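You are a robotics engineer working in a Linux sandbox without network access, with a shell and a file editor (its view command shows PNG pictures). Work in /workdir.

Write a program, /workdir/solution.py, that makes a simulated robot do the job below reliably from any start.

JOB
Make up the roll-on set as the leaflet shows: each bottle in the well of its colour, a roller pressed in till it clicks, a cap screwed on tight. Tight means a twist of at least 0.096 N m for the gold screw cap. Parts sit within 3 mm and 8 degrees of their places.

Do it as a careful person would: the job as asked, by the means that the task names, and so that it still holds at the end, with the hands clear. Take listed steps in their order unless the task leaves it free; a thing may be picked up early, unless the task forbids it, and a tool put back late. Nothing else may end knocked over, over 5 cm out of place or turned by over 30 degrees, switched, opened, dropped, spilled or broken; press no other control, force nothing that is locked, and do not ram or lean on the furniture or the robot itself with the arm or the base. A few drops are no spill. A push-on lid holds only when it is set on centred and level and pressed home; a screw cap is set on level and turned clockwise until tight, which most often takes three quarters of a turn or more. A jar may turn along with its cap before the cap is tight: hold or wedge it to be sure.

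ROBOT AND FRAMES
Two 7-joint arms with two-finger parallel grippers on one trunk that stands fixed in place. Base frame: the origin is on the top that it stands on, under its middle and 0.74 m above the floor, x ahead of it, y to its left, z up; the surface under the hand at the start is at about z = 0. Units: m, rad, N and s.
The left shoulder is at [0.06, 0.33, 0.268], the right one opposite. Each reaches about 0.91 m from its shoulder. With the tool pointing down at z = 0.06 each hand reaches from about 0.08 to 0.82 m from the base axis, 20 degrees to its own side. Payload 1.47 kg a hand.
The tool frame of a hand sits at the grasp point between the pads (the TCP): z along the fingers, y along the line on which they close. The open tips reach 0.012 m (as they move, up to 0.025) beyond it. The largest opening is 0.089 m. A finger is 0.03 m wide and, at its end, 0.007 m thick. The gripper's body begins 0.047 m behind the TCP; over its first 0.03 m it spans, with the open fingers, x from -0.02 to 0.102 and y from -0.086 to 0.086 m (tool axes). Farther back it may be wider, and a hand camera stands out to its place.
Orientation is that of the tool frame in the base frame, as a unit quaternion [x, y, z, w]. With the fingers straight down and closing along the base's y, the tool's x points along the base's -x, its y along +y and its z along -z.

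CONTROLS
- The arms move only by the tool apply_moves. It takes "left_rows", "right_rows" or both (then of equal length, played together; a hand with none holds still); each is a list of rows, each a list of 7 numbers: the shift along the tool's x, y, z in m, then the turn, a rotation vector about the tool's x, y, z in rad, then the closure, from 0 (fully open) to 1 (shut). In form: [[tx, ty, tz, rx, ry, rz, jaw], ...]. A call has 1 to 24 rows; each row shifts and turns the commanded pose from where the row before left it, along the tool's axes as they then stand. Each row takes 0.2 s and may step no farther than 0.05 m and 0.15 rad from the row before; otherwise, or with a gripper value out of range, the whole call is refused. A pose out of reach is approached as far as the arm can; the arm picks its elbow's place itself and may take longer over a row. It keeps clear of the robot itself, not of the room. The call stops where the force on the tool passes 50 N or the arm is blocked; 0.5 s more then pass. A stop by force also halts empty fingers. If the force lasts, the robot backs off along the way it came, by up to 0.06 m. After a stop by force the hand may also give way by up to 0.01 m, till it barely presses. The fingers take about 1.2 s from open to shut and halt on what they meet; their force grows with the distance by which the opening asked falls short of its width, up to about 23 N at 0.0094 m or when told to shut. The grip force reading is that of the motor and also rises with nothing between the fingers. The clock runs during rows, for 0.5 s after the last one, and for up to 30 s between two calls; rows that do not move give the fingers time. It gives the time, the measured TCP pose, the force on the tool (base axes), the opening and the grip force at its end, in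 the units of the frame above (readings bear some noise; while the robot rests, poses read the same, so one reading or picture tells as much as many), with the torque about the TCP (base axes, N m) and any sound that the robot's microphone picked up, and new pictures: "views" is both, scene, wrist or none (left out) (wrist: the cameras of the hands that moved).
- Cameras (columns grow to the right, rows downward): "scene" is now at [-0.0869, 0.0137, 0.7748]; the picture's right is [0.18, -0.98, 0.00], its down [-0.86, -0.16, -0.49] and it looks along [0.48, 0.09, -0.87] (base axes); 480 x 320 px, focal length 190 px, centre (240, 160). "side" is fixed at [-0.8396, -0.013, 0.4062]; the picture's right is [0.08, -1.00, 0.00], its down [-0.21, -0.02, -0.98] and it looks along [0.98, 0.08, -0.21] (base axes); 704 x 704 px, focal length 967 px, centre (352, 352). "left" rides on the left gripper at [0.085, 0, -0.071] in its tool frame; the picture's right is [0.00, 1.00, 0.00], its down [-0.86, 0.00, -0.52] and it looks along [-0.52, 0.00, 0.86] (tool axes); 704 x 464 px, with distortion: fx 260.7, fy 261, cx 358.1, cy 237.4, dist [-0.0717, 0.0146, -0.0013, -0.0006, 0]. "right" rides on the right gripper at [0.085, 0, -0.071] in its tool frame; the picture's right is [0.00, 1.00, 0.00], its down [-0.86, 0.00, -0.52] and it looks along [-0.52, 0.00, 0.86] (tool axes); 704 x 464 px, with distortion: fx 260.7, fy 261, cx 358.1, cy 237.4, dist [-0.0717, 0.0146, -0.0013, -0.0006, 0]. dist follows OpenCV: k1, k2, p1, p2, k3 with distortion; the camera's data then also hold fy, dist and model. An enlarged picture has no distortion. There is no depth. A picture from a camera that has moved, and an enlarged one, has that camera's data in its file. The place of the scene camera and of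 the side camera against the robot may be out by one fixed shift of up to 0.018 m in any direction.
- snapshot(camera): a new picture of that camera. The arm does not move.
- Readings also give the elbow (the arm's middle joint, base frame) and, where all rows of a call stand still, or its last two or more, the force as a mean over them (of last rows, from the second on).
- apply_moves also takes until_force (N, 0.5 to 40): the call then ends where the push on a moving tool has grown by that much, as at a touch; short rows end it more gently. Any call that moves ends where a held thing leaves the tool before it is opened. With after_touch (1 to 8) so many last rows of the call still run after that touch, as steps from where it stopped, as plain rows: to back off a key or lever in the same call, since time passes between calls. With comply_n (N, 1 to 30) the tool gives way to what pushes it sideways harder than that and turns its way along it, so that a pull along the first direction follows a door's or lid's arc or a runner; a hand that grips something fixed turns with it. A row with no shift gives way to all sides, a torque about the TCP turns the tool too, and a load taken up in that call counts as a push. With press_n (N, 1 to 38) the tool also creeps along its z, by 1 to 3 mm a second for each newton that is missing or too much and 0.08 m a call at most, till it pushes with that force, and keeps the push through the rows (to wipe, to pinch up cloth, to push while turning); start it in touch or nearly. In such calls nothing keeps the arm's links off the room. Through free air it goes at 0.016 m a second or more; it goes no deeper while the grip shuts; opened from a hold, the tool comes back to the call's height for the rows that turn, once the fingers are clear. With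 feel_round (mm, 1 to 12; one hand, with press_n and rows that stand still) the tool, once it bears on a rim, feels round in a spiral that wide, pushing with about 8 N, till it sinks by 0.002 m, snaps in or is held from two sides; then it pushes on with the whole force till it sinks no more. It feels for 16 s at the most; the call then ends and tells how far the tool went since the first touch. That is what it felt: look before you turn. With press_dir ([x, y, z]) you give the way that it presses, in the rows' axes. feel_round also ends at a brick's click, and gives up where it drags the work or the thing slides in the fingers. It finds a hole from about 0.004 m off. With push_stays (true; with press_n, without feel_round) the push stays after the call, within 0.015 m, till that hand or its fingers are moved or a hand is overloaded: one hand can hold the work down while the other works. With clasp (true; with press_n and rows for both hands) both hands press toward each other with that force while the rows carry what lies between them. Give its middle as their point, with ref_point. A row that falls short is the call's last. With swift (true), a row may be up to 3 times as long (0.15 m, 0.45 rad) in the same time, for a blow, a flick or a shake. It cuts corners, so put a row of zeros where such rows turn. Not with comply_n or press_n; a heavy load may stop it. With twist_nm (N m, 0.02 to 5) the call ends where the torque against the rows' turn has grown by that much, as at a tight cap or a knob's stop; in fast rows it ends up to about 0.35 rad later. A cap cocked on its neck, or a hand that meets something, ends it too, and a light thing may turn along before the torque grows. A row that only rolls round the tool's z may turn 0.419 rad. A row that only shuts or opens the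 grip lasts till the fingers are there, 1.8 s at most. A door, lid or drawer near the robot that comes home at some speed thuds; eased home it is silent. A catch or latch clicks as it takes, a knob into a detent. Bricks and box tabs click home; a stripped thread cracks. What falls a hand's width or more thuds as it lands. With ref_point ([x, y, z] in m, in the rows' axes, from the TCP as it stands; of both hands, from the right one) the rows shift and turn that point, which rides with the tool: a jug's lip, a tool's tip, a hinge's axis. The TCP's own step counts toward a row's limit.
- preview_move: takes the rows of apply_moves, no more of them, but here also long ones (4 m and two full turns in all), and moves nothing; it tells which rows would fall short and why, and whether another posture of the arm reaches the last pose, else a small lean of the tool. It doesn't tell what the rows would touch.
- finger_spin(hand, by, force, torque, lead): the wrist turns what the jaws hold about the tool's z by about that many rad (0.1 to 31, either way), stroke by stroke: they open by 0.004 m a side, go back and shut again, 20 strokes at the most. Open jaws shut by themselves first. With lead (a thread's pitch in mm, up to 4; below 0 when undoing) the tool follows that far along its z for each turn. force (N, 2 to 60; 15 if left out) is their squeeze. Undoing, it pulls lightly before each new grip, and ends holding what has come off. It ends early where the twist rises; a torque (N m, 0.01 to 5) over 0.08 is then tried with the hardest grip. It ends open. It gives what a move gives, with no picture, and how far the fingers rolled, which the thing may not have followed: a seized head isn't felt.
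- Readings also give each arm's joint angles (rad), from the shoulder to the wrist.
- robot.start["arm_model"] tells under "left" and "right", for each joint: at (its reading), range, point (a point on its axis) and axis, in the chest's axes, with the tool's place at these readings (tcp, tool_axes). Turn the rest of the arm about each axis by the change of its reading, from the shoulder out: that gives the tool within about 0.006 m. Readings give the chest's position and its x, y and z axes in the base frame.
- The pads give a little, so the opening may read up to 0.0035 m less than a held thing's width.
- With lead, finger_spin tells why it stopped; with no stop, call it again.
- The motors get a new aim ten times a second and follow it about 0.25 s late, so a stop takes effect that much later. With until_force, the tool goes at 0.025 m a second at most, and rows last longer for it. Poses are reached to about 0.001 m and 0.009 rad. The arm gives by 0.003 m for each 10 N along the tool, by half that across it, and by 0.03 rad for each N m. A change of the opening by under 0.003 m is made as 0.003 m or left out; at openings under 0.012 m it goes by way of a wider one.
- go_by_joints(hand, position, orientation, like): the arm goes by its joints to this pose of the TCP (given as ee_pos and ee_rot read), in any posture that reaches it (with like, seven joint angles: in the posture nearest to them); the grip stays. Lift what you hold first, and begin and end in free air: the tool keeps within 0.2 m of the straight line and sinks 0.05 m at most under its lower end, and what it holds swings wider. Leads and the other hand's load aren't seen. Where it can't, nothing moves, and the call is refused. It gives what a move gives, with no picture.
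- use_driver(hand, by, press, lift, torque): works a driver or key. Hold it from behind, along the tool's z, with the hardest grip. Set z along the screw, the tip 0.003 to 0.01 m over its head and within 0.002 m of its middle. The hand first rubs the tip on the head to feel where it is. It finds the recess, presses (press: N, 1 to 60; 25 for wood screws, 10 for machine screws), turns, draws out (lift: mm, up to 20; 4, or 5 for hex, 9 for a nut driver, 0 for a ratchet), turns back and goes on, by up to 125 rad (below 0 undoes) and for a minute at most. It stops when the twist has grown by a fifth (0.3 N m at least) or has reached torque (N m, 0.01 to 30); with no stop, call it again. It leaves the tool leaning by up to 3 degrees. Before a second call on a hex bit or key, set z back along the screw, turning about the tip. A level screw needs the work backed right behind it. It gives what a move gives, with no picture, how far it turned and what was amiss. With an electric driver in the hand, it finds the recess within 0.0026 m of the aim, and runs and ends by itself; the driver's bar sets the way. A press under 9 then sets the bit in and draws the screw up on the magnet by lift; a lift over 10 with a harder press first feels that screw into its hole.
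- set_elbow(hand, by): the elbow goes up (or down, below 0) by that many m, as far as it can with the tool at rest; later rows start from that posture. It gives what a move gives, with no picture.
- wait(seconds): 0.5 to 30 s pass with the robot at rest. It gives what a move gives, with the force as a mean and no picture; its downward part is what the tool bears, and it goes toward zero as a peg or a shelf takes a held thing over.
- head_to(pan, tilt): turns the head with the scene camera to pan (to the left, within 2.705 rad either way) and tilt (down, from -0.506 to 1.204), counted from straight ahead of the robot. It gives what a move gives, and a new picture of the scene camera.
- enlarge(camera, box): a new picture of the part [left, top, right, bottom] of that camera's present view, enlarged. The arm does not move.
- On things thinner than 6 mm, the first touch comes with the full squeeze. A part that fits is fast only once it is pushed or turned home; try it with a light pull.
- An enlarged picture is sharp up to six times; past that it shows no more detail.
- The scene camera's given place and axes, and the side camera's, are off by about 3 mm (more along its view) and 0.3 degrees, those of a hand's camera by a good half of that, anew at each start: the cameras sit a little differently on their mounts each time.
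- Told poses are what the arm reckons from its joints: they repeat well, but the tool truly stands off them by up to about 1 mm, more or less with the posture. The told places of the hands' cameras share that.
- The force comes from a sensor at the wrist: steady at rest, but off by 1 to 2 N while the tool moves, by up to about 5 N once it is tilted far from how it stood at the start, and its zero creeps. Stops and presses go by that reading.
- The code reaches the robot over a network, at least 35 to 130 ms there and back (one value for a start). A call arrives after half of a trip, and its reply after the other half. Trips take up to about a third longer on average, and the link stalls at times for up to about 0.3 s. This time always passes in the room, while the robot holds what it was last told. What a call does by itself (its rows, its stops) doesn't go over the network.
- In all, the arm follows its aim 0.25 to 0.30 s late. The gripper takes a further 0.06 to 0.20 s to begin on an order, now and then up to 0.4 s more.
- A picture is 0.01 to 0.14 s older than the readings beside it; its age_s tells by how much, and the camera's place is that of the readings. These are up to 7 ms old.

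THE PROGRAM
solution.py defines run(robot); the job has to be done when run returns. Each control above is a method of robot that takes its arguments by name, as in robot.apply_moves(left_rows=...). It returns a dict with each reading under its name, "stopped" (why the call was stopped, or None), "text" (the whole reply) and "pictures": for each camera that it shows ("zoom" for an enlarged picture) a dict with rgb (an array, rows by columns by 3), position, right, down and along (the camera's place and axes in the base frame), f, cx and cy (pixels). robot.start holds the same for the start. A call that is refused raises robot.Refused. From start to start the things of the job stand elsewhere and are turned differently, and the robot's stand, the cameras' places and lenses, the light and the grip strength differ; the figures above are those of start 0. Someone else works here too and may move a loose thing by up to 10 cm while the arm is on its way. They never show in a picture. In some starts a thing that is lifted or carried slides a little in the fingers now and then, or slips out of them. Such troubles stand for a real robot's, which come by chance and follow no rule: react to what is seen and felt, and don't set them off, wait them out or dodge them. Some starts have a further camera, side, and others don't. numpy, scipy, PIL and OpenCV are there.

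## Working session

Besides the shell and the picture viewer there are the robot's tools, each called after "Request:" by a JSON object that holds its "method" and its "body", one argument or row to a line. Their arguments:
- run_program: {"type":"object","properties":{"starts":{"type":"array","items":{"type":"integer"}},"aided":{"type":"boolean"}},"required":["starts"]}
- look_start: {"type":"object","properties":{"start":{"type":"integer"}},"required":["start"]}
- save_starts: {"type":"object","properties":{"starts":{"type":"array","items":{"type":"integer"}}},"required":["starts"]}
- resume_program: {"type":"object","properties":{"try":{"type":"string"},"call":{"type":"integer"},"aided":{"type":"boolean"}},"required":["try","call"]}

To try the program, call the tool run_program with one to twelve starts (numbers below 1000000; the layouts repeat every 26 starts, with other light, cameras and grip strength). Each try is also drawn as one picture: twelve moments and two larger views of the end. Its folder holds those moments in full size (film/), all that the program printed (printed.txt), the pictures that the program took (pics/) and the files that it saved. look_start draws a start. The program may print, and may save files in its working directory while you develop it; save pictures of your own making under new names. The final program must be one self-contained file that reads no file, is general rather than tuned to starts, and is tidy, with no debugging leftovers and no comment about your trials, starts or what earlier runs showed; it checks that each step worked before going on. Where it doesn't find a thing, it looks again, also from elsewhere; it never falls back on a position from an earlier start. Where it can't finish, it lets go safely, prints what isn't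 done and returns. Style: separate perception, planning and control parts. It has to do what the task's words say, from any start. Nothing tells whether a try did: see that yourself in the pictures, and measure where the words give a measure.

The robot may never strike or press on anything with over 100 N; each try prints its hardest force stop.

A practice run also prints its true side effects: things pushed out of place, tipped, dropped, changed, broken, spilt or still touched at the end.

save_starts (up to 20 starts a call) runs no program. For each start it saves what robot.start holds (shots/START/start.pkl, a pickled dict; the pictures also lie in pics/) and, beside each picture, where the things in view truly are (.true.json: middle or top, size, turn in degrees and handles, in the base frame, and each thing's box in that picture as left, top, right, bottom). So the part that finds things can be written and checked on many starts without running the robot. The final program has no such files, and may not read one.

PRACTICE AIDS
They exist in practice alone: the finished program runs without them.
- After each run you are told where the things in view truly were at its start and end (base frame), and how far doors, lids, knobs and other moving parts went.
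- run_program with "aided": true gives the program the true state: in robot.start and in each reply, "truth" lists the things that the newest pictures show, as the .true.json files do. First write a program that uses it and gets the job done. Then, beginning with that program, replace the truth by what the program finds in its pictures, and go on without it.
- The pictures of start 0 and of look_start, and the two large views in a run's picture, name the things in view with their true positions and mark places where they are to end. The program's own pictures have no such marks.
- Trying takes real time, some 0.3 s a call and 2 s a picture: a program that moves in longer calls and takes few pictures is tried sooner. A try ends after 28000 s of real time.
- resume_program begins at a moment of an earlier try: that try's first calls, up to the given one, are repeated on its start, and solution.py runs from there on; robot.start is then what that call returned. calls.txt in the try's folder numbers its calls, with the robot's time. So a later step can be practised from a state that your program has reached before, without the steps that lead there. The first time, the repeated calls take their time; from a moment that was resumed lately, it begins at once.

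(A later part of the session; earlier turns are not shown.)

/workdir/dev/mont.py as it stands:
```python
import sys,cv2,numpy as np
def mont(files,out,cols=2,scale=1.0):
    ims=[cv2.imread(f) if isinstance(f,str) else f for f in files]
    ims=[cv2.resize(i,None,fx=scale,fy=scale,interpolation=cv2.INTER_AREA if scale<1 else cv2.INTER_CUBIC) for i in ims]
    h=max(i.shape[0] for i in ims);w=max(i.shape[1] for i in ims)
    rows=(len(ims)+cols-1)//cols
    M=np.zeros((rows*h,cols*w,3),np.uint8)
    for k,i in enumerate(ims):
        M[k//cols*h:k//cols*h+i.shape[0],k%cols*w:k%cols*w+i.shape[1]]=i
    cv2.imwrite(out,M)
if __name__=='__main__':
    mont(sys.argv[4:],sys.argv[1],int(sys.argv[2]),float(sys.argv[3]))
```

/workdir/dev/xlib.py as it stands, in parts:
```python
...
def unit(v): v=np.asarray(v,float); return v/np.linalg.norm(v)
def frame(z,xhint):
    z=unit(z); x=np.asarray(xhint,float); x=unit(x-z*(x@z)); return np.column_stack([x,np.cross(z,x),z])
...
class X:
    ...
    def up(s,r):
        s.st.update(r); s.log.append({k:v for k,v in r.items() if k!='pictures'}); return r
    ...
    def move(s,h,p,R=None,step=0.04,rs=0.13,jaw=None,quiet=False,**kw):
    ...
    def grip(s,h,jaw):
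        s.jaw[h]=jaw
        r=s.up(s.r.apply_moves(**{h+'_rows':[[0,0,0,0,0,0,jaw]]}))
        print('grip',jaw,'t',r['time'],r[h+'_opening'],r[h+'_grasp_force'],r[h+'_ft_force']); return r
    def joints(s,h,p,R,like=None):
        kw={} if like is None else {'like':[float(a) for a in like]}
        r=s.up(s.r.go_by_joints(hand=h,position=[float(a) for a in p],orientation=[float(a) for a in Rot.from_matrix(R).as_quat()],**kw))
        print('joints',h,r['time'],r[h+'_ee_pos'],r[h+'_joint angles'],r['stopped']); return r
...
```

```bash
cd /workdir/runs/005_start0; head -30 printed.txt; ls pics/*png; cd pics; python3 /workdir/dev/mont.py /workdir/dev/m1.png 3 0.95 $(ls 0[0-1][1-9]*png 010*png | sort | head -6)
```

```text
left t 1.4 at [0.33   0.2495 0.2   ] err mm [ 0.  -0.5  0. ] rot [-0.002 -0.002 -0.   ] J [0.604, -0.674, -0.283, 2.686, -0.197, 1.117, -2.674] F [-0.1, 0.0, 0.2]
time: 1.4
left_ee_pos: [0.33, 0.2495, 0.2]
left_ee_rot: [0.0, 1.0, 0.001, 0.001]
left_ft_force: [-0.1, 0.0, 0.2]
left_moment: [0.01, 0.0, 0.0]
left_opening: 0.0888
left_grasp_force: 0.1
left_joint angles: [0.604, -0.674, -0.283, 2.686, -0.197, 1.117, -2.674]
left_elbow: [-0.0499, 0.4228, 0.5279]
right_ee_pos: [0.3895, -0.0405, 0.3258]
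right_ee_rot: [0.0, 1.0, 0.001, 0.0]
right_ft_force: [-0.1, -0.1, 0.0]
right_moment: [0.02, -0.02, 0.0]
right_opening: 0.0888
right_grasp_force: 0.1
right_joint angles: [0.63, -0.14, 0.084, 1.913, 0.012, 1.368, -2.431]
right_elbow: [0.0658, -0.3199, 0.5648]
left joints allow a turn about the tool's z of: [1.396, -6.283]
chest position: [0.0001, 0.0001, 0.268]
chest axes: [[1.0, 0.0, 0.0], [0.0, 1.0, 0.0], [0.0, 0.0, 1.0]]
head pan, tilt: [0.187, 1.063]
dict_keys(['stopped', 'text', 'time', 'left_ee_pos', 'left_ee_rot', 'left_ft_force', 'left_moment', 'left_opening', 'left_grasp_force', 'left_joint angles', 'left_elbow', 'right_ee_pos', 'right_ee_rot', 'right_ft_force', 'right_moment', 'right_opening', 'right_grasp_force', 'right_joint angles', 'right_elbow', "left joints allow a turn about the tool's z of", 'chest position', 'chest axes', 'head pan, tilt', 'pictures'])
left t 2.2 at [0.3297 0.2505 0.1996] err mm [-0.3  0.5 -0.4] rot [ 0.002  0.006 -0.   ] J [0.604, -0.67, -0.29, 2.683, -0.194, 1.121, -2.681] F [0.0, 0.2, -0.1]
left t 3.0 at [0.3294 0.2503 0.2005] err mm [-0.6  0.3  0.5] rot [-0.    -0.002 -0.   ] J [0.602, -0.679, -0.284, 2.686, -0.199, 1.119, -2.676] F [0.0, 0.0, 0.2]
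real 3.067580461502075
left t 4.5 at [0.25   0.1596 0.1599] err mm [ 0.  -0.4 -0.1] rot [-0.004 -0.004 -0.   ] J [0.777, -0.714, -0.042, 2.847, -0.038, 1.007, -2.375] F [0.1, 0.0, 0.2]
grip 0 t 5.2 0.0888 0.0 [0.2, 0.0, 0.2]
grip 0.5 t 6.7 0.0439 0.1 [0.0, 0.1, 0.2]
grip 0.7 t 7.9 0.0271 0.1 [0.1, 0.0, 0.1]
pics/000_left.png
pics/000_right.png
pics/000_scene.png
pics/000_side.png
pics/007_zoom.png
pics/010_zoom.png
pics/014_zoom.png
pics/015_left.png
pics/017_zoom.png
pics/018_side.png
pics/023_left.png
pics/024_zoom.png
pics/025_zoom.png
pics/026_zoom.png
pics/029_zoom.png
pics/030_zoom.png
pics/031_zoom.png
```

View /workdir/dev/m1.png

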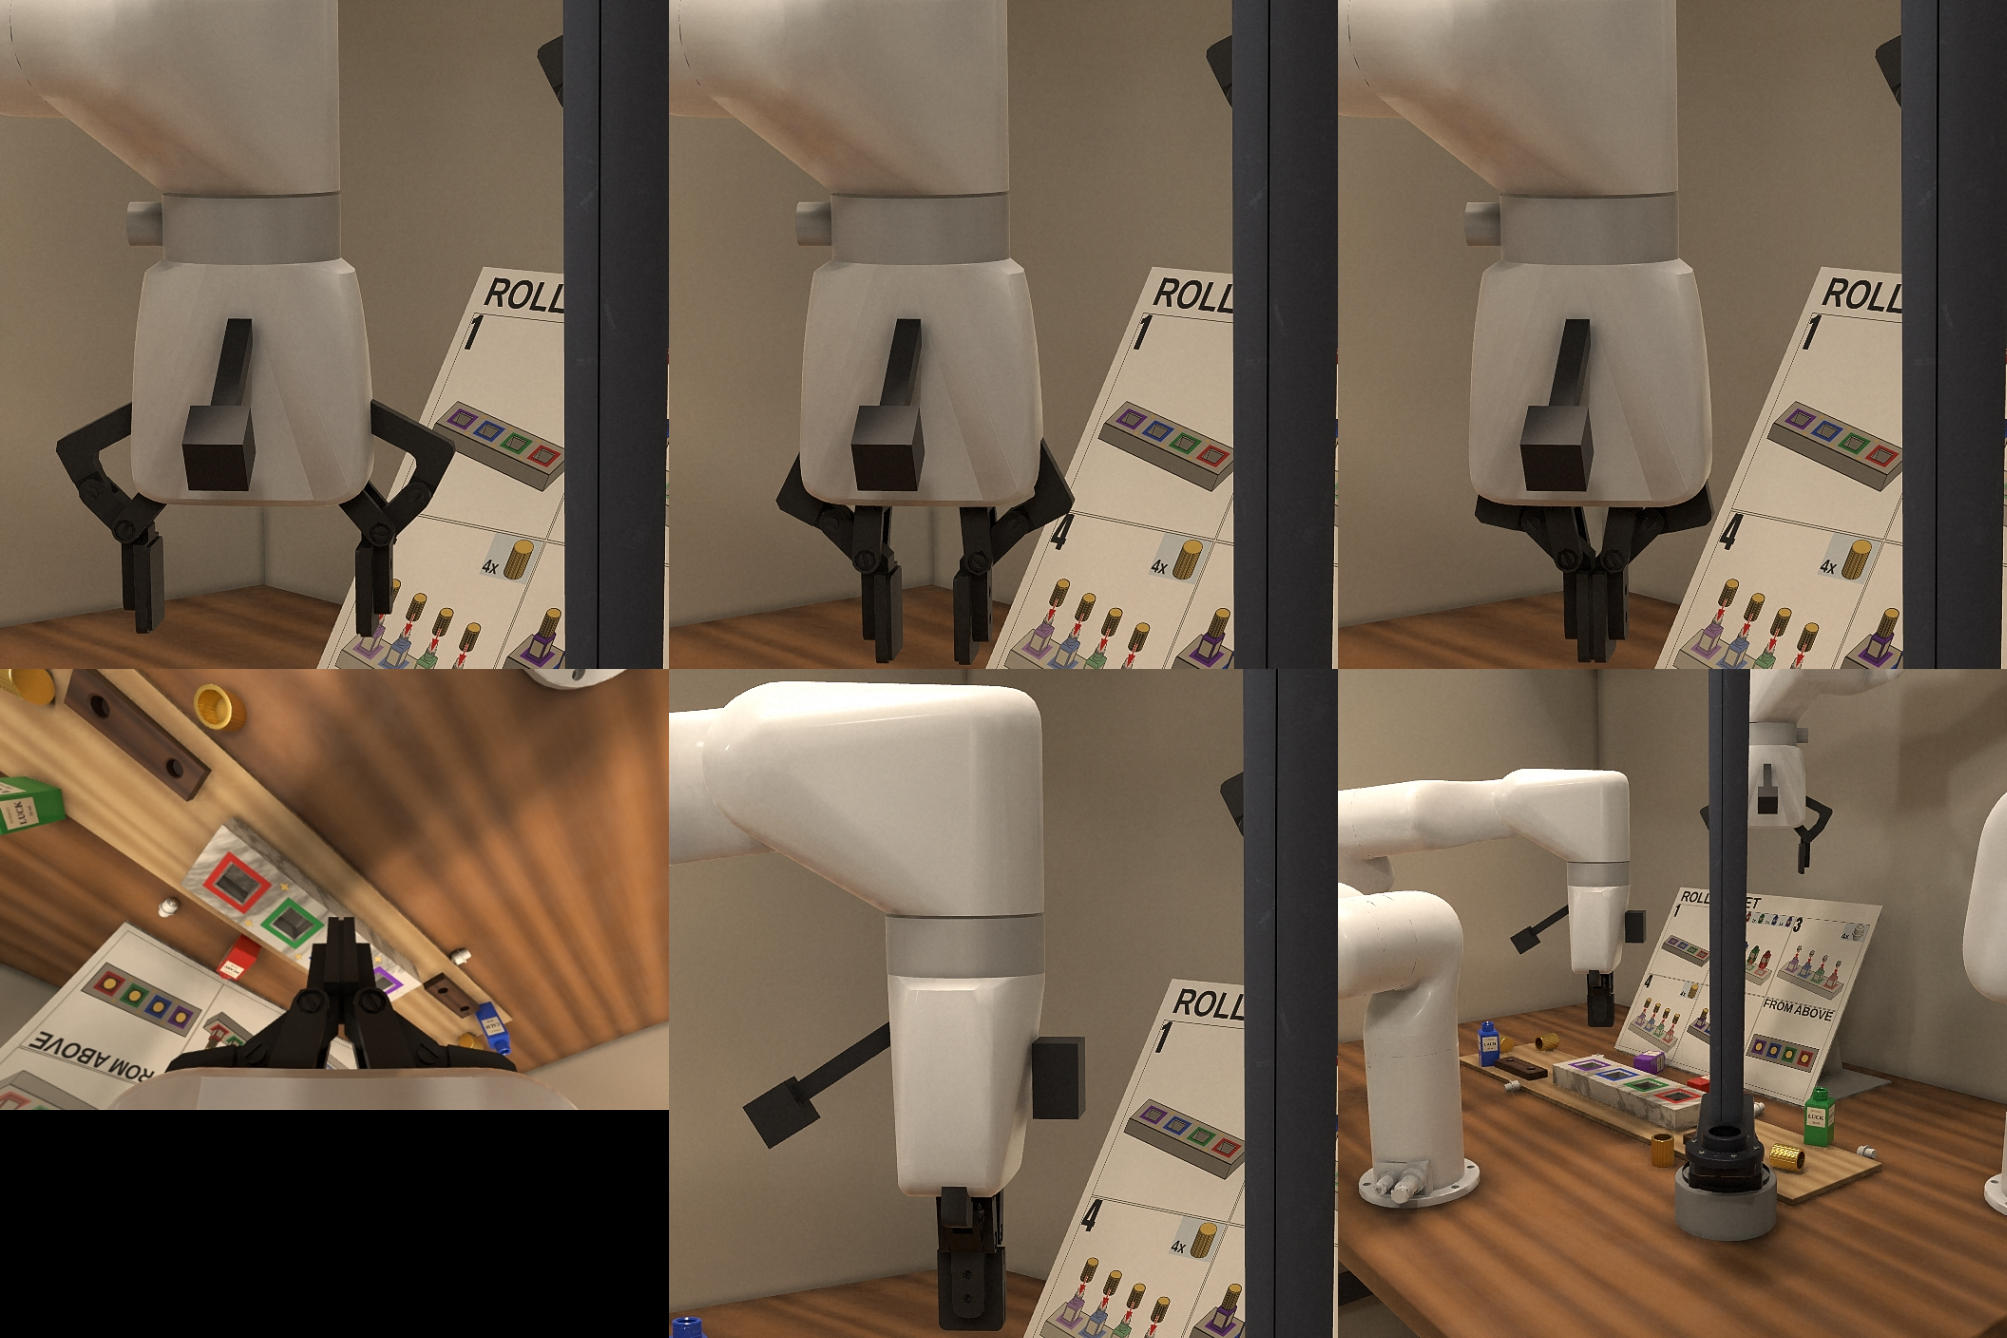

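```bash
cd /workdir/runs/005_start0/pics; python3 /workdir/dev/mont.py /workdir/dev/m1.png 3 0.95 023_left.png 024* 2>/dev/null;  python3 /workdir/dev/mont.py /workdir/dev/m1.png 3 0.95 023_left.png 02[4-9]_zoom.png 03*zoom.png
```

```text
(no output)
```

View /workdir/dev/m1.png

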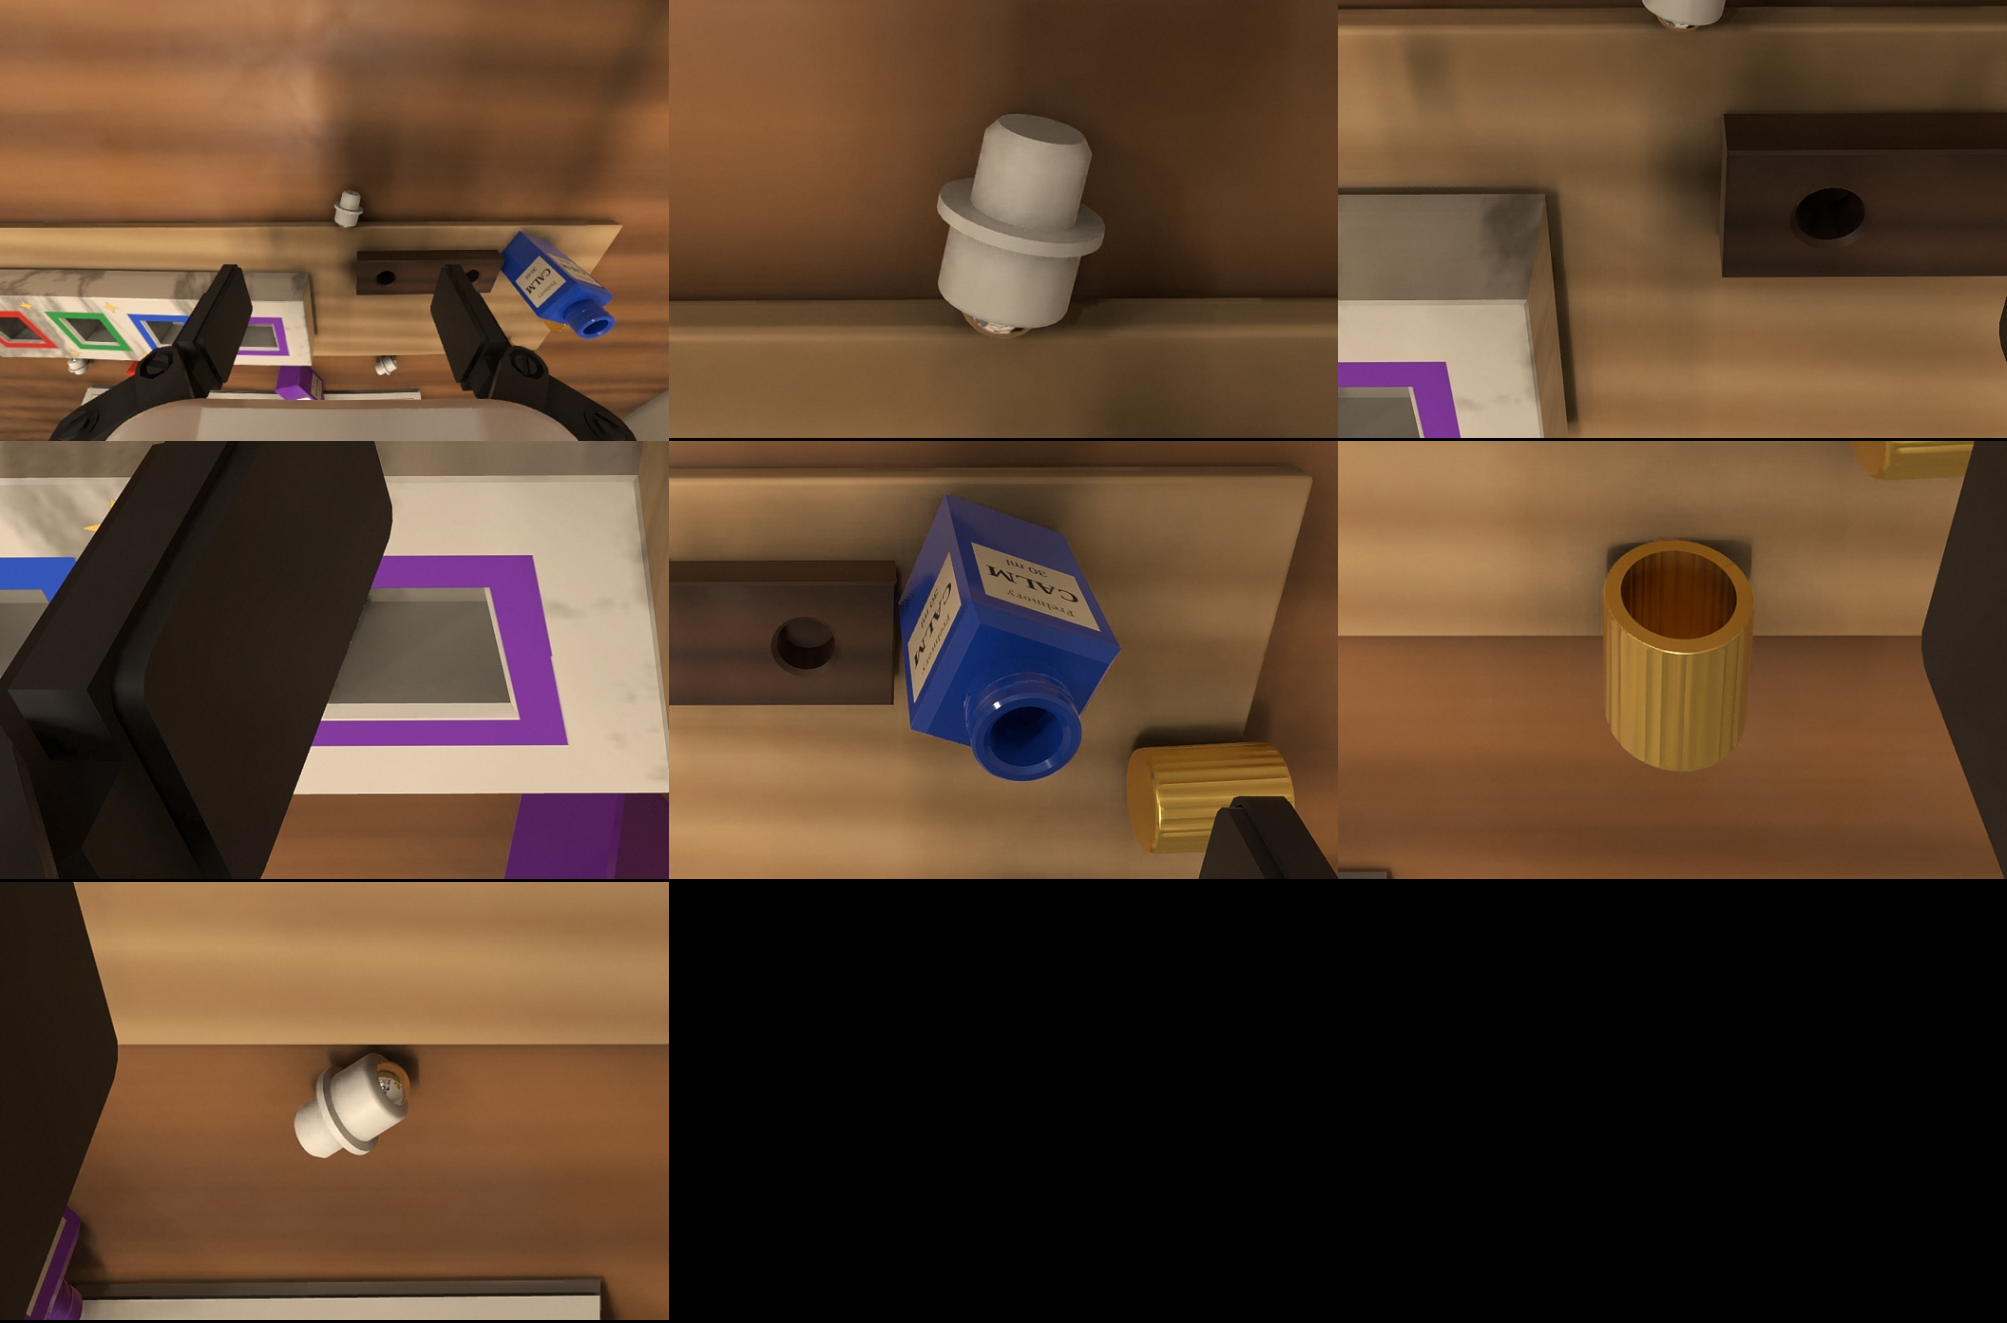

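```bash
cd /workdir; cat > dev/kin0.py <<'E'
class Kin:
    def __init__(s,start,h):
        m=start['arm_model'][h]; c=np.array(start['chest position'])
        s.q0=np.array(m['at']); s.lim=np.array(m['range']); s.pt=np.array(m['point'])+c
        s.ax=np.array([unit(a) for a in m['axis']]); s.tcp=np.array(m['tcp'])+c
        s.R0=Rot.from_matrix(np.array(m['tool_axes']).T).as_matrix()
    def fk(s,q):
        R=np.eye(3); t=np.zeros(3); P=[];A=[]
        for i in range(7):
            p=R@s.pt[i]+t; a=R@s.ax[i]; P.append(p);A.append(a)
            Q=Rot.from_rotvec(a*(q[i]-s.q0[i])).as_matrix()
            R=Q@R; t=Q@(t-p)+p
        return R@s.tcp+t,R@s.R0,np.array(P),np.array(A)
    def ik(s,p,R,q,pref=None,it=80):
        q=np.array(q,float)
        for k in range(it):
            pp,RR,P,A=s.fk(q)
            e=np.r_[p-pp,0.3*Rot.from_matrix(R@RR.T).as_rotvec()]
            J=np.vstack([np.cross(A,pp-P).T,0.3*A.T])
            Ji=J.T@np.linalg.inv(J@J.T+1e-4*np.eye(6))
            d=Ji@e
            if pref is not None and k<it-15: d+=0.3*(np.eye(7)-np.linalg.pinv(J)@J)@(pref(q))
            d*=min(1,0.4/max(np.abs(d).max(),1e-9))
            q=np.clip(q+d,s.lim[:,0]+0.02,s.lim[:,1]-0.02)
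        return q,np.linalg.norm(e)
E
cat > dev/t1.py <<'E'
exec(open('dev/xlib.py').read()); exec(open('dev/kin0.py').read())
for s in range(26):
    d=pickle.load(open(f'shots/{s}/start.pkl','rb'))
    o=''
    for h in ('left','right'):
        p=d['pictures'][h]; R=Rot.from_quat(d[h+'_ee_rot']).as_matrix()
        o+=f" {h} {R.T@(p['position']-d[h+'_ee_pos'])} {R.T@p['along']} {p['f']} {p['cx']} {p['cy']} {p['dist'][0]}"
    if s<8: print(s,o,d['chest position'],d['pictures']['left']['rgb'].shape)
d=pickle.load(open(f'shots/0/start.pkl','rb'))
K={h:Kin(d,h) for h in ('left','right')}
for h in K:
    p,R,P,A=K[h].fk(np.zeros(7)); print(h,p,'\n',R,'\n',P,'\n',A)
print(K['left'].fk([1.991, -1.473, -1.009, 2.738, -1.009, 1.686, -3.06])[:2])
E
python3 dev/t1.py
```

```text
0  left [ 0.0846 -0.0002 -0.0707] [-0.5163  0.0003  0.8565] 260.7 358.1 237.4 -0.0717 right [ 0.0848  0.0004 -0.0715] [-0.5177  0.0001  0.8556] 260.7 358.1 237.4 -0.0717 [0.0001, 0.0001, 0.268] (464, 704, 3)
1  left [ 0.0854  0.0001 -0.0708] [-0.5184  0.0006  0.8551] 260.7 358.1 237.4 -0.0717 right [ 0.0851 -0.0002 -0.0713] [-0.5182  0.0001  0.8552] 260.7 358.1 237.4 -0.0717 [0.0001, -0.0001, 0.2681] (464, 704, 3)
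2  left [ 0.0848  0.0001 -0.0709] [-0.5176  0.0008  0.8557] 260.7 358.1 237.4 -0.0717 right [ 0.0854  0.0005 -0.0711] [-0.5178  0.0013  0.8555] 260.7 358.1 237.4 -0.0717 [0.0003, 0.0, 0.2681] (464, 704, 3)
3  left [ 0.0848  0.0001 -0.0709] [-0.5181  0.0007  0.8553] 260.7 358.1 237.4 -0.0717 right [ 0.0855  0.0001 -0.0711] [-0.5187  0.0006  0.855 ] 260.7 358.1 237.4 -0.0717 [-0.0, 0.0001, 0.2678] (464, 704, 3)
4  left [ 0.0853 -0.0005 -0.0706] [-0.5166  0.0012  0.8562] 260.7 358.1 237.4 -0.0717 right [ 0.0847 -0.0002 -0.0708] [-0.5176  0.0002  0.8557] 260.7 358.1 237.4 -0.0717 [-0.0001, 0.0, 0.2678] (464, 704, 3)
5  left [ 0.0851 -0.0004 -0.0706] [-0.5182 -0.0004  0.8552] 260.7 358.1 237.4 -0.0717 right [ 0.0852 -0.     -0.0711] [-0.5177 -0.0025  0.8556] 260.7 358.1 237.4 -0.0717 [-0.0, 0.0001, 0.268] (464, 704, 3)
6  left [ 0.0846 -0.0003 -0.0709] [-0.5165  0.0016  0.8564] 260.7 358.1 237.4 -0.0717 right [ 0.0849  0.0005 -0.0713] [-0.5155  0.0005  0.8569] 260.7 358.1 237.4 -0.0717 [-0.0002, -0.0001, 0.2678] (464, 704, 3)
7  left [ 0.0855  0.0004 -0.0707] [-0.5188  0.0002  0.8549] 260.7 358.1 237.4 -0.0717 right [ 0.0854  0.     -0.0716] [-0.5174 -0.0004  0.8557] 260.7 358.1 237.4 -0.0717 [-0.0001, 0.0, 0.2679] (464, 704, 3)
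left [-0.041   0.3301  1.1502] 
 [[-1.     -0.0001 -0.0001]
 [ 0.0001 -1.     -0.0001]
 [-0.0001 -0.0001  1.    ]] 
 [[ 0.0601  0.3301  0.268 ]
 [ 0.0601  0.3301  0.268 ]
 [ 0.0601  0.3301  0.5611]
 [ 0.1126  0.33    0.561 ]
 [ 0.0351  0.3301  0.9034]
 [ 0.0351  0.3301  0.9034]
 [-0.041   0.3301  1.0004]] 
 [[ 0.      0.     -1.    ]
 [ 0.      1.      0.    ]
 [ 0.      0.0001 -1.    ]
 [-0.      1.      0.    ]
 [ 0.0001  0.     -1.    ]
 [-0.0001  1.      0.0001]
 [ 0.0001  0.0001 -1.    ]]
right [-0.0408 -0.3299  1.1503] 
 [[-1.      0.0002  0.0001]
 [-0.0002 -1.      0.    ]
 [ 0.0001  0.      1.    ]] 
 [[ 0.0601 -0.3299  0.268 ]
 [ 0.0601 -0.3299  0.268 ]
 [ 0.0601 -0.3299  0.5611]
 [ 0.1127 -0.3299  0.5611]
 [ 0.0352 -0.3299  0.9035]
 [ 0.0352 -0.3299  0.9035]
 [-0.0408 -0.3299  1.0005]] 
 [[ 0.      0.      1.    ]
 [-0.      1.      0.    ]
 [ 0.     -0.      1.    ]
 [-0.0001  1.      0.    ]
 [ 0.0001 -0.      1.    ]
 [-0.0001  1.      0.    ]
 [ 0.0001  0.      1.    ]]
(array([0.2507, 0.1598, 0.1593]), array([[-0.0024,  1.    , -0.0039],
       [ 1.    ,  0.0024, -0.0033],
       [-0.0033, -0.0039, -1.    ]]))
```

```bash
cd /workdir; cat > dev/t2.py <<'E'
exec(open('dev/xlib.py').read()); exec(open('dev/kin0.py').read())
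d=pickle.load(open(f'shots/0/start.pkl','rb'))
K={h:Kin(d,h) for h in ('left','right')}
def pref(q):
    g=np.zeros(7); g[2]=-q[2]*0.5; g[4]=-q[4]*0.2; return g
def best(h,p,R):
    out=[]
    for q7 in (-2,0,2):
      for q5 in (-1.2,1.2):
        q,e=K[h].ik(p,R,[0.6,-0.3,0,2.2,q5,1.2,q7],pref,50)
        if e<1e-3: out.append(q)
    out.sort(key=lambda q:abs(q[2])+0.4*abs(q[4])+0.3*abs(q[6]))
    return out[0] if out else None
for M in ([0.27,0.07,0.16],):
  for phi in (70,90):
    u=np.array([np.cos(np.radians(phi)),np.sin(np.radians(phi)),0]); n=np.cross([0,0,1],u); Z=np.array([0,0,1.])
    for half in (45,90):
        s,c=np.sin(np.radians(half)),np.cos(np.radians(half))
        for h,sg in (('left',-1),('right',1)):
            z=sg*u*s-Z*c
            for nm,xh in (('dn',-Z),('up',Z),('+n',n),('-n',-n)):
                R=frame(z,xh); q=best(h,np.array(M)-0.025*z,R)
                print(M,phi,half,h,nm,None if q is None else (np.round(q,2),'elbow',np.round(K[h].fk(q)[2][3],2),'wrist',np.round(K[h].fk(q)[2][5],2)))
E
time python3 dev/t2.py | sed 's/array//g'
```

```text
[0.27, 0.07, 0.16] 70 45 left dn (([ 0.51, -0.47, -0.11,  2.78,  0.91,  1.01,  1.05]), 'elbow', ([-0.01,  0.38,  0.55]), 'wrist', ([0.26, 0.25, 0.38]))
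[0.27, 0.07, 0.16] 70 45 left up (([ 0.52, -0.47, -0.13,  2.78,  0.91,  1.01, -2.09]), 'elbow', ([-0.01,  0.38,  0.55]), 'wrist', ([0.26, 0.25, 0.38]))
[0.27, 0.07, 0.16] 70 45 left +n (([ 0.48, -0.47, -0.09,  2.78,  0.92,  1.02,  2.61]), 'elbow', ([-0.01,  0.37,  0.55]), 'wrist', ([0.26, 0.25, 0.38]))
[0.27, 0.07, 0.16] 70 45 left -n (([ 0.5 , -0.47, -0.11,  2.78,  0.91,  1.01, -0.52]), 'elbow', ([-0.01,  0.38,  0.55]), 'wrist', ([0.26, 0.25, 0.38]))
[0.27, 0.07, 0.16] 70 45 right dn (([ 0.99, -0.2 , -0.21,  2.81, -0.94, -0.34, -2.58]), 'elbow', ([ 0.07, -0.34,  0.57]), 'wrist', ([ 0.23, -0.17,  0.31]))
[0.27, 0.07, 0.16] 70 45 right up (([ 1.51, -0.28, -0.57,  2.9 , -0.26, -0.28, -0.04]), 'elbow', ([ 0.09, -0.37,  0.56]), 'wrist', ([ 0.18, -0.16,  0.3 ]))
[0.27, 0.07, 0.16] 70 45 right +n (([ 0.94, -0.19, -0.17,  2.81, -0.97, -0.35, -0.99]), 'elbow', ([ 0.06, -0.34,  0.57]), 'wrist', ([ 0.23, -0.17,  0.31]))
[0.27, 0.07, 0.16] 70 45 right -n (([ 1.66, -0.32, -0.61,  2.9 ,  0.09, -0.27,  1.26]), 'elbow', ([ 0.09, -0.38,  0.56]), 'wrist', ([ 0.16, -0.15,  0.3 ]))
[0.27, 0.07, 0.16] 70 90 left dn (([-0.01,  0.23,  0.  ,  2.64,  1.23,  1.67,  0.26]), 'elbow', ([0.18, 0.33, 0.54]), 'wrist', ([0.34, 0.33, 0.23]))
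[0.27, 0.07, 0.16] 70 90 left up (([-0.01,  0.23, -0.  ,  2.64,  1.23,  1.67, -2.88]), 'elbow', ([0.18, 0.33, 0.54]), 'wrist', ([0.34, 0.33, 0.23]))
[0.27, 0.07, 0.16] 70 90 left +n (([-0.01,  0.23,  0.  ,  2.64,  1.23,  1.67,  1.83]), 'elbow', ([0.18, 0.33, 0.54]), 'wrist', ([0.34, 0.33, 0.23]))
[0.27, 0.07, 0.16] 70 90 left -n (([-0.  ,  0.23, -0.  ,  2.64,  1.23,  1.67, -1.31]), 'elbow', ([0.18, 0.33, 0.54]), 'wrist', ([0.34, 0.33, 0.23]))
[0.27, 0.07, 0.16] 70 90 right dn (([ 0.91, -0.  ,  0.  ,  2.98,  2.83,  1.41,  0.05]), 'elbow', ([ 0.09, -0.29,  0.56]), 'wrist', ([ 0.17, -0.18,  0.24]))
[0.27, 0.07, 0.16] 70 90 right up None
[0.27, 0.07, 0.16] 70 90 right +n (([ 0.91, -0.  ,  0.  ,  2.98,  2.83,  1.41,  1.62]), 'elbow', ([ 0.09, -0.29,  0.56]), 'wrist', ([ 0.17, -0.18,  0.24]))
[0.27, 0.07, 0.16] 70 90 right -n (([ 0.91, -0.  ,  0.  ,  2.98,  2.83,  1.41, -1.52]), 'elbow', ([ 0.09, -0.29,  0.56]), 'wrist', ([ 0.17, -0.18,  0.24]))
[0.27, 0.07, 0.16] 90 45 left dn (([ 0.74, -0.75, -0.2 ,  3.  ,  0.95,  0.64,  1.42]), 'elbow', ([-0.05,  0.45,  0.52]), 'wrist', ([0.19, 0.25, 0.36]))
[0.27, 0.07, 0.16] 90 45 left up (([ 0.13, -0.11, -0.02,  2.71, -1.98, -0.87,  0.74]), 'elbow', ([0.08, 0.33, 0.57]), 'wrist', ([0.32, 0.3 , 0.31]))
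[0.27, 0.07, 0.16] 90 45 left +n (([ 0.75, -0.75, -0.21,  3.  ,  0.94,  0.64,  2.99]), 'elbow', ([-0.05,  0.45,  0.52]), 'wrist', ([0.19, 0.25, 0.36]))
[0.27, 0.07, 0.16] 90 45 left -n (([ 0.73, -0.75, -0.19,  3.  ,  0.96,  0.65, -0.16]), 'elbow', ([-0.05,  0.45,  0.52]), 'wrist', ([0.19, 0.25, 0.36]))
[0.27, 0.07, 0.16] 90 45 right dn (([ 1.07, -0.28, -0.05,  2.67,  1.45,  0.37,  1.29]), 'elbow', ([ 0.05, -0.36,  0.56]), 'wrist', ([ 0.2 , -0.11,  0.37]))
[0.27, 0.07, 0.16] 90 45 right up (([ 1.08, -0.28, -0.06,  2.67,  1.44,  0.37, -1.85]), 'elbow', ([ 0.05, -0.36,  0.56]), 'wrist', ([ 0.2 , -0.11,  0.37]))
[0.27, 0.07, 0.16] 90 45 right +n (([ 0.66,  0.04, -0.09,  2.5 , -1.7 , -0.65, -0.66]), 'elbow', ([ 0.11, -0.29,  0.56]), 'wrist', ([ 0.33, -0.16,  0.32]))
[0.27, 0.07, 0.16] 90 45 right -n (([ 1.07, -0.28, -0.04,  2.67,  1.45,  0.37, -0.28]), 'elbow', ([ 0.05, -0.36,  0.56]), 'wrist', ([ 0.2 , -0.11,  0.37]))
[0.27, 0.07, 0.16] 90 90 left dn (([-0.04,  0.03, -0.02,  2.94,  1.51,  1.58,  0.17]), 'elbow', ([0.12, 0.33, 0.56]), 'wrist', ([0.26, 0.34, 0.23]))
[0.27, 0.07, 0.16] 90 90 left up (([-0.02,  0.03, -0.04,  2.94,  1.51,  1.58, -2.97]), 'elbow', ([0.12, 0.33, 0.56]), 'wrist', ([0.26, 0.34, 0.23]))
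[0.27, 0.07, 0.16] 90 90 left +n (([-0.03,  0.03, -0.03,  2.94,  1.51,  1.58,  1.74]), 'elbow', ([0.12, 0.33, 0.56]), 'wrist', ([0.26, 0.34, 0.23]))
[0.27, 0.07, 0.16] 90 90 left -n (([-0.03,  0.03, -0.03,  2.94,  1.51,  1.58, -1.4 ]), 'elbow', ([0.12, 0.33, 0.56]), 'wrist', ([0.26, 0.34, 0.23]))
[0.27, 0.07, 0.16] 90 90 right dn (([0.55, 0.12, 0.02, 2.81, 2.14, 1.45, 0.18]), 'elbow', ([ 0.13, -0.28,  0.55]), 'wrist', ([ 0.26, -0.2 ,  0.23]))
[0.27, 0.07, 0.16] 90 90 right up (([ 0.55,  0.12,  0.02,  2.81,  2.14,  1.45, -2.96]), 'elbow', ([ 0.13, -0.28,  0.55]), 'wrist', ([ 0.26, -0.2 ,  0.23]))
[0.27, 0.07, 0.16] 90 90 right +n (([0.55, 0.12, 0.02, 2.81, 2.14, 1.45, 1.75]), 'elbow', ([ 0.13, -0.28,  0.55]), 'wrist', ([ 0.26, -0.2 ,  0.23]))
[0.27, 0.07, 0.16] 90 90 right -n (([ 0.55,  0.12,  0.02,  2.81,  2.14,  1.45, -1.39]), 'elbow', ([ 0.13, -0.28,  0.55]), 'wrist', ([ 0.26, -0.2 ,  0.23]))
real	0m3.493s
user	0m3.583s
sys	0m0.100s
```

```bash
cd /workdir; cat > dev/e2.py <<'E'
def run(robot):
    x=X(robot)
    M=np.array([0.29,0.04,0.16]); s=np.sqrt(.5); Z=np.array([0,0,1.])
    zl=np.array([0,-s,-s]); zr=np.array([0,s,-s])
    RL=frame(zl,-Z); RR=frame(zr,[1,0,0])
    t=time.time()
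    x.grip('left',1-11/88.8); x.grip('right',1-26/88.8)
    x.move('right',[0.25,-0.12,0.32])
    # giver: part axis along -x_L, plug centre at x=-0.0105, z=+0.016 ; M = point at finger edge
    pl=M-RL@[-0.015,0,0.016]
    r=x.joints('left',pl,RL,[0.74,-0.75,-0.2,3.0,0.95,0.64,1.42]); print(r['text'])
    print('real',time.time()-t); t=time.time()
    pr=M-zr*0.025
    r=x.joints('right',pr-zr*0.06,RR,[1.07,-0.28,-0.04,2.67,1.45,0.37,-0.28])
    print('real',time.time()-t); t=time.time()
    print(robot.preview_move(right_rows=[[0,0,0.003,0,0,0,0.7]]*22)['text'])
    for d in (0.03,0.02,0.01,0.005,0.002):
        r=x.move('right',pr-zr*d,RR,step=0.01)
        if r['stopped']: print(r['text'])
    print(r['text'])
    robot.snapshot(camera='left'); robot.snapshot(camera='right'); robot.snapshot(camera='side')
    r=x.move('right',pr+zr*0.004,RR,step=0.002,until_force=3); print(r['text'])
    x.move('right',pr-zr*0.03,RR)
    # repeatability of small moves
    for i in range(3):
        r=x.up(robot.apply_moves(right_rows=[[0,0,0,0,0,0,x.jaw['right']]])); print(r['right_ee_pos'],r['right_ee_rot'],r['right_joint angles'])
    for i in range(4):
        r=x.up(robot.apply_moves(right_rows=[[0.0003,0,0,0,0,0,x.jaw['right']]])); print(r['right_ee_pos'],r['right_ee_rot'],r['right_joint angles'])
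    for i in range(4):
        r=x.up(robot.apply_moves(right_rows=[[-0.001,0,0,0,0,0,x.jaw['right']]]+[[0,0,0,0,0,0,x.jaw['right']]]*3)); print(r['right_ee_pos'],r['right_ee_rot'],r['right_joint angles'])
    print('real',time.time()-t); t=time.time()
E
cat dev/xlib.py dev/e2.py > solution.py
```

```text
(no output)
```

Request:
{"method": "run_program", "body": {
  "starts": [0]
}}

```text
start 0: the program ran to its end; ended at 32 s after 27 calls; force stops 0; side effects: none; picture: runs/006_start0/film.png
truly, at the start (base frame, m): purple roll-on bottle middle [0.515, 0.125, 0.014], turned -111.0 degrees; blue roll-on bottle middle [0.506, 0.377, 0.042], turned -155.0 degrees; green roll-on bottle middle [0.197, -0.107, 0.042], turned 68.0 degrees; red roll-on bottle middle [0.392, 0.03, 0.014], turned 139.0 degrees; roller ball insert middle [0.55, 0.215, 0.008], turned 30.0 degrees; roller ball insert middle [0.393, 0.312, 0.009], turned -177.0 degrees; roller ball insert middle [0.317, -0.034, 0.009], turned -140.0 degrees; roller ball insert middle [0.168, -0.159, 0.008], turned -6.0 degrees; gold screw cap middle [0.587, 0.378, 0.022], turned 45.0 degrees; gold screw cap middle [0.603, 0.307, 0.022], turned -43.0 degrees; gold screw cap middle [0.139, 0.074, 0.016], turned 107.0 degrees; gold screw cap middle [0.114, -0.066, 0.022], turned -118.0 degrees; roll-on set leaflet middle [0.556, -0.018, 0.133], turned -134.0 degrees; marble oil stand middle [0.339, 0.134, 0.024], turned -135.0 degrees; roll-on board middle [0.339, 0.134, 0.011], turned -135.0 degrees
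truly, at the end (base frame, m): purple roll-on bottle middle [0.515, 0.125, 0.014], turned -111.0 degrees; blue roll-on bottle middle [0.506, 0.377, 0.042], turned -155.0 degrees; green roll-on bottle middle [0.197, -0.107, 0.042], turned 68.0 degrees; red roll-on bottle middle [0.392, 0.03, 0.014], turned 139.0 degrees; roller ball insert middle [0.55, 0.215, 0.008], turned 30.0 degrees; roller ball insert middle [0.393, 0.312, 0.009], turned -177.0 degrees; roller ball insert middle [0.317, -0.034, 0.009], turned -140.0 degrees; roller ball insert middle [0.168, -0.159, 0.008], turned -6.0 degrees; gold screw cap middle [0.587, 0.378, 0.022], turned 45.0 degrees; gold screw cap middle [0.603, 0.307, 0.022], turned -43.0 degrees; gold screw cap middle [0.139, 0.074, 0.016], turned 107.0 degrees; gold screw cap middle [0.114, -0.066, 0.022], turned -118.0 degrees; marble oil stand middle [0.339, 0.134, 0.024], turned -135.0 degrees; roll-on board middle [0.339, 0.134, 0.011], turned -135.0 degrees; roll-on set leaflet middle [0.556, -0.018, 0.133], turned -134.0 degrees
as the tool got
right t 20.4 at [0.2901 0.0233 0.177 ] err mm [ 0.1    -1.8508  2.1508] rot [-0.0058 -0.0008 -0.0018] J [0.791, -0.318, 0.094, 2.697, 1.384, 0.497, -0.3] F [0.0, -0.4, 0.9]
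time: 20.4
left_ee_pos: [0.2901, 0.0624, 0.1602]
left_ee_rot: [0.654, 0.653, -0.271, 0.269]
left_ft_force: [-0.8, -0.5, -0.7]
left_moment: [0.04, -0.1, 0.1]
left_opening: 0.0108
left_grasp_force: 0.1
left_joint angles: [0.885, -0.529, -0.255, 2.901, 1.134, 0.534, 1.255]
left_elbow: [0.0039, 0.419, 0.5471]
right_ee_pos: [0.2901, 0.0233, 0.177]
right_ee_rot: [0.925, 0.001, 0.0, -0.38]
right_ft_force: [0.0, -0.4, 0.9]
right_moment: [-0.06, 0.01, 0.0]
right_opening: 0.026
right_grasp_force: 0.0
right_joint angles: [0.791, -0.318, 0.094, 2.697, 1.384, 0.497, -0.3]
right_elbow: [0.027, -0.3559, 0.5631]
right joints allow a turn about the tool's z of: [3.316, -2.793]
chest position: [0.0001, 0.0001, 0.268]
chest axes: [[1.0, 0.0, 0.0], [0.0, 1.0, 0.0], [0.0, 0.0, 1.0]]
head pan, tilt: [0.187, 1.063]
stopped in row 4 (right hand): the force on the tool changed by as much as was asked (hand on the other arm); the commanded pose now lies on the row's line, as far along as the tool got
right t 21.2 at [0.2902 0.0008 0.1985] err mm [ 0.2    -0.3091 -0.3909] rot [0.0031 0.     0.    ] J [0.742, -0.445, 0.068, 2.749, 1.248, 0.571, -0.199] F [0.0, 0.2, 0.3]
[0.29, 0.0007, 0.1987] [0.923, 0.0, 0.0, -0.384] [0.742, -0.445, 0.066, 2.749, 1.248, 0.572, -0.199]
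[0.29, 0.0007, 0.1988] [0.923, 0.0, 0.0, -0.384] [0.742, -0.445, 0.068, 2.749, 1.248, 0.572, -0.199]
[0.29, 0.0007, 0.1988] [0.923, 0.0, 0.0, -0.384] [0.742, -0.445, 0.068, 2.749, 1.248, 0.572, -0.199]
[0.29, 0.0007, 0.1988] [0.923, 0.0, 0.0, -0.384] [0.742, -0.445, 0.068, 2.749, 1.248, 0.572, -0.199]
[0.2909, 0.001, 0.1987] [0.923, 0.001, 0.0, -0.384] [0.742, -0.442, 0.066, 2.745, 1.246, 0.572, -0.201]
[0.2909, 0.0009, 0.1987] [0.923, 0.0, 0.0, -0.384] [0.742, -0.442, 0.066, 2.745, 1.246, 0.572, -0.201]
[0.2909, 0.0009, 0.1987] [0.923, 0.0, 0.0, -0.384] [0.742, -0.442, 0.066, 2.745, 1.246, 0.572, -0.201]
[0.2899, 0.0008, 0.1987] [0.923, 0.0, 0.0, -0.384] [0.742, -0.445, 0.066, 2.749, 1.248, 0.572, -0.199]
[0.289, 0.0006, 0.1987] [0.923, 0.001, 0.0, -0.384] [0.744, -0.449, 0.068, 2.751, 1.248, 0.572, -0.197]
[0.2882, 0.0004, 0.1988] [0.923, 0.001, 0.0, -0.384] [0.744, -0.452, 0.07, 2.754, 1.25, 0.571, -0.195]
[0.2869, 0.0012, 0.1987] [0.923, 0.0, 0.0, -0.384] [0.747, -0.454, 0.073, 2.756, 1.251, 0.569, -0.194]
real 25.21585512161255
```

```bash
cd /workdir; d=$(ls -d runs/*|tail -1); grep -v -e ^chest -e ^head -e elbow -e moment -e grasp_f $d/printed.txt; python3 dev/mont.py dev/m1.png 3 0.95 $(ls $d/pics/*png | tail -3)
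```

```text
grip 0.8761261261261262 t 1.9 0.0108 0.1 [0.1, -0.1, -0.1]
grip 0.7072072072072072 t 3.6 0.026 0.0 [0.0, 0.0, -0.1]
right t 5.4 at [ 0.2499 -0.1204  0.3202] err mm [-0.1 -0.4  0.2] rot [-0.    -0.002 -0.   ] J [0.681, -0.682, 0.108, 2.363, 0.07, 1.456, -2.384] F [0.0, 0.1, 0.1]
joints left 10.7 [0.2902, 0.0615, 0.1609] [0.887, -0.529, -0.253, 2.899, 1.133, 0.534, 1.26] None
time: 10.7
left_ee_pos: [0.2902, 0.0615, 0.1609]
left_ee_rot: [0.654, 0.654, -0.27, 0.269]
left_ft_force: [-0.8, -0.9, -0.5]
left_opening: 0.0108
left_joint angles: [0.887, -0.529, -0.253, 2.899, 1.133, 0.534, 1.26]
right_ee_pos: [0.2499, -0.1204, 0.3202]
right_ee_rot: [0.0, 1.0, 0.001, 0.0]
right_ft_force: [0.1, 0.1, 0.0]
right_opening: 0.026
right_joint angles: [0.681, -0.682, 0.108, 2.363, 0.07, 1.457, -2.384]
real 10.690655708312988
joints right 14.1 [0.2904, -0.0203, 0.2199] [0.686, -0.562, 0.044, 2.779, 1.115, 0.654, -0.101] None
real 3.207146406173706
every row is in reach
right t 15.3 at [0.2894 0.0017 0.1988] err mm [-0.6     0.5909 -0.0909] rot [-0.0077  0.      0.    ] J [0.742, -0.445, 0.075, 2.745, 1.234, 0.567, -0.18] F [0.1, -0.2, 0.7]
right t 16.1 at [0.2901 0.0079 0.1923] err mm [ 0.1    -0.2802  0.4802] rot [ 0.0031 -0.0068 -0.0059] J [0.759, -0.403, 0.07, 2.731, 1.286, 0.555, -0.237] F [0.1, -0.2, 0.7]
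right t 17.1 at [0.29   0.0149 0.1846] err mm [ 0.     -0.3513 -0.1487] rot [0.0005 0.     0.    ] J [0.777, -0.365, 0.082, 2.719, 1.344, 0.524, -0.272] F [0.2, -0.2, 0.8]
right t 17.9 at [0.2899 0.0196 0.1812] err mm [-0.1     0.8132 -0.0132] rot [ 0.0031 -0.0008 -0.0018] J [0.785, -0.34, 0.086, 2.707, 1.372, 0.511, -0.293] F [0.3, 0.1, 0.8]
right t 18.7 at [0.2901 0.0201 0.179 ] err mm [ 0.1    -0.8081 -0.0919] rot [0.0005 0.0041 0.0048] J [0.789, -0.333, 0.089, 2.707, 1.391, 0.499, -0.302] F [0.3, -0.2, 0.9]
time: 18.7
left_ee_pos: [0.2902, 0.0615, 0.161]
left_ee_rot: [0.655, 0.653, -0.27, 0.269]
left_ft_force: [-1.0, -0.7, -0.4]
left_opening: 0.0108
left_joint angles: [0.887, -0.529, -0.253, 2.899, 1.133, 0.534, 1.258]
right_ee_pos: [0.2901, 0.0201, 0.179]
right_ee_rot: [0.924, -0.003, 0.001, -0.383]
right_ft_force: [0.3, -0.2, 0.9]
right_opening: 0.026
right_joint angles: [0.789, -0.333, 0.089, 2.707, 1.391, 0.499, -0.302]
right joints allow a turn about the tool's z of: [3.316, -2.793]
STOP stopped in row 4 (right hand): the force on the tool changed by as much as was asked (hand on the other arm); the commanded pose now lies on the row's line, as far along as the tool got
right t 20.4 at [0.2901 0.0233 0.177 ] err mm [ 0.1    -1.8508  2.1508] rot [-0.0058 -0.0008 -0.0018] J [0.791, -0.318, 0.094, 2.697, 1.384, 0.497, -0.3] F [0.0, -0.4, 0.9]
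time: 20.4
left_ee_pos: [0.2901, 0.0624, 0.1602]
left_ee_rot: [0.654, 0.653, -0.271, 0.269]
left_ft_force: [-0.8, -0.5, -0.7]
left_opening: 0.0108
left_joint angles: [0.885, -0.529, -0.255, 2.901, 1.134, 0.534, 1.255]
right_ee_pos: [0.2901, 0.0233, 0.177]
right_ee_rot: [0.925, 0.001, 0.0, -0.38]
right_ft_force: [0.0, -0.4, 0.9]
right_opening: 0.026
right_joint angles: [0.791, -0.318, 0.094, 2.697, 1.384, 0.497, -0.3]
right joints allow a turn about the tool's z of: [3.316, -2.793]
stopped in row 4 (right hand): the force on the tool changed by as much as was asked (hand on the other arm); the commanded pose now lies on the row's line, as far along as the tool got
right t 21.2 at [0.2902 0.0008 0.1985] err mm [ 0.2    -0.3091 -0.3909] rot [0.0031 0.     0.    ] J [0.742, -0.445, 0.068, 2.749, 1.248, 0.571, -0.199] F [0.0, 0.2, 0.3]
[0.29, 0.0007, 0.1987] [0.923, 0.0, 0.0, -0.384] [0.742, -0.445, 0.066, 2.749, 1.248, 0.572, -0.199]
[0.29, 0.0007, 0.1988] [0.923, 0.0, 0.0, -0.384] [0.742, -0.445, 0.068, 2.749, 1.248, 0.572, -0.199]
[0.29, 0.0007, 0.1988] [0.923, 0.0, 0.0, -0.384] [0.742, -0.445, 0.068, 2.749, 1.248, 0.572, -0.199]
[0.29, 0.0007, 0.1988] [0.923, 0.0, 0.0, -0.384] [0.742, -0.445, 0.068, 2.749, 1.248, 0.572, -0.199]
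[0.2909, 0.001, 0.1987] [0.923, 0.001, 0.0, -0.384] [0.742, -0.442, 0.066, 2.745, 1.246, 0.572, -0.201]
[0.2909, 0.0009, 0.1987] [0.923, 0.0, 0.0, -0.384] [0.742, -0.442, 0.066, 2.745, 1.246, 0.572, -0.201]
[0.2909, 0.0009, 0.1987] [0.923, 0.0, 0.0, -0.384] [0.742, -0.442, 0.066, 2.745, 1.246, 0.572, -0.201]
[0.2899, 0.0008, 0.1987] [0.923, 0.0, 0.0, -0.384] [0.742, -0.445, 0.066, 2.749, 1.248, 0.572, -0.199]
[0.289, 0.0006, 0.1987] [0.923, 0.001, 0.0, -0.384] [0.744, -0.449, 0.068, 2.751, 1.248, 0.572, -0.197]
[0.2882, 0.0004, 0.1988] [0.923, 0.001, 0.0, -0.384] [0.744, -0.452, 0.07, 2.754, 1.25, 0.571, -0.195]
[0.2869, 0.0012, 0.1987] [0.923, 0.0, 0.0, -0.384] [0.747, -0.454, 0.073, 2.756, 1.251, 0.569, -0.194]
real 25.21585512161255
```

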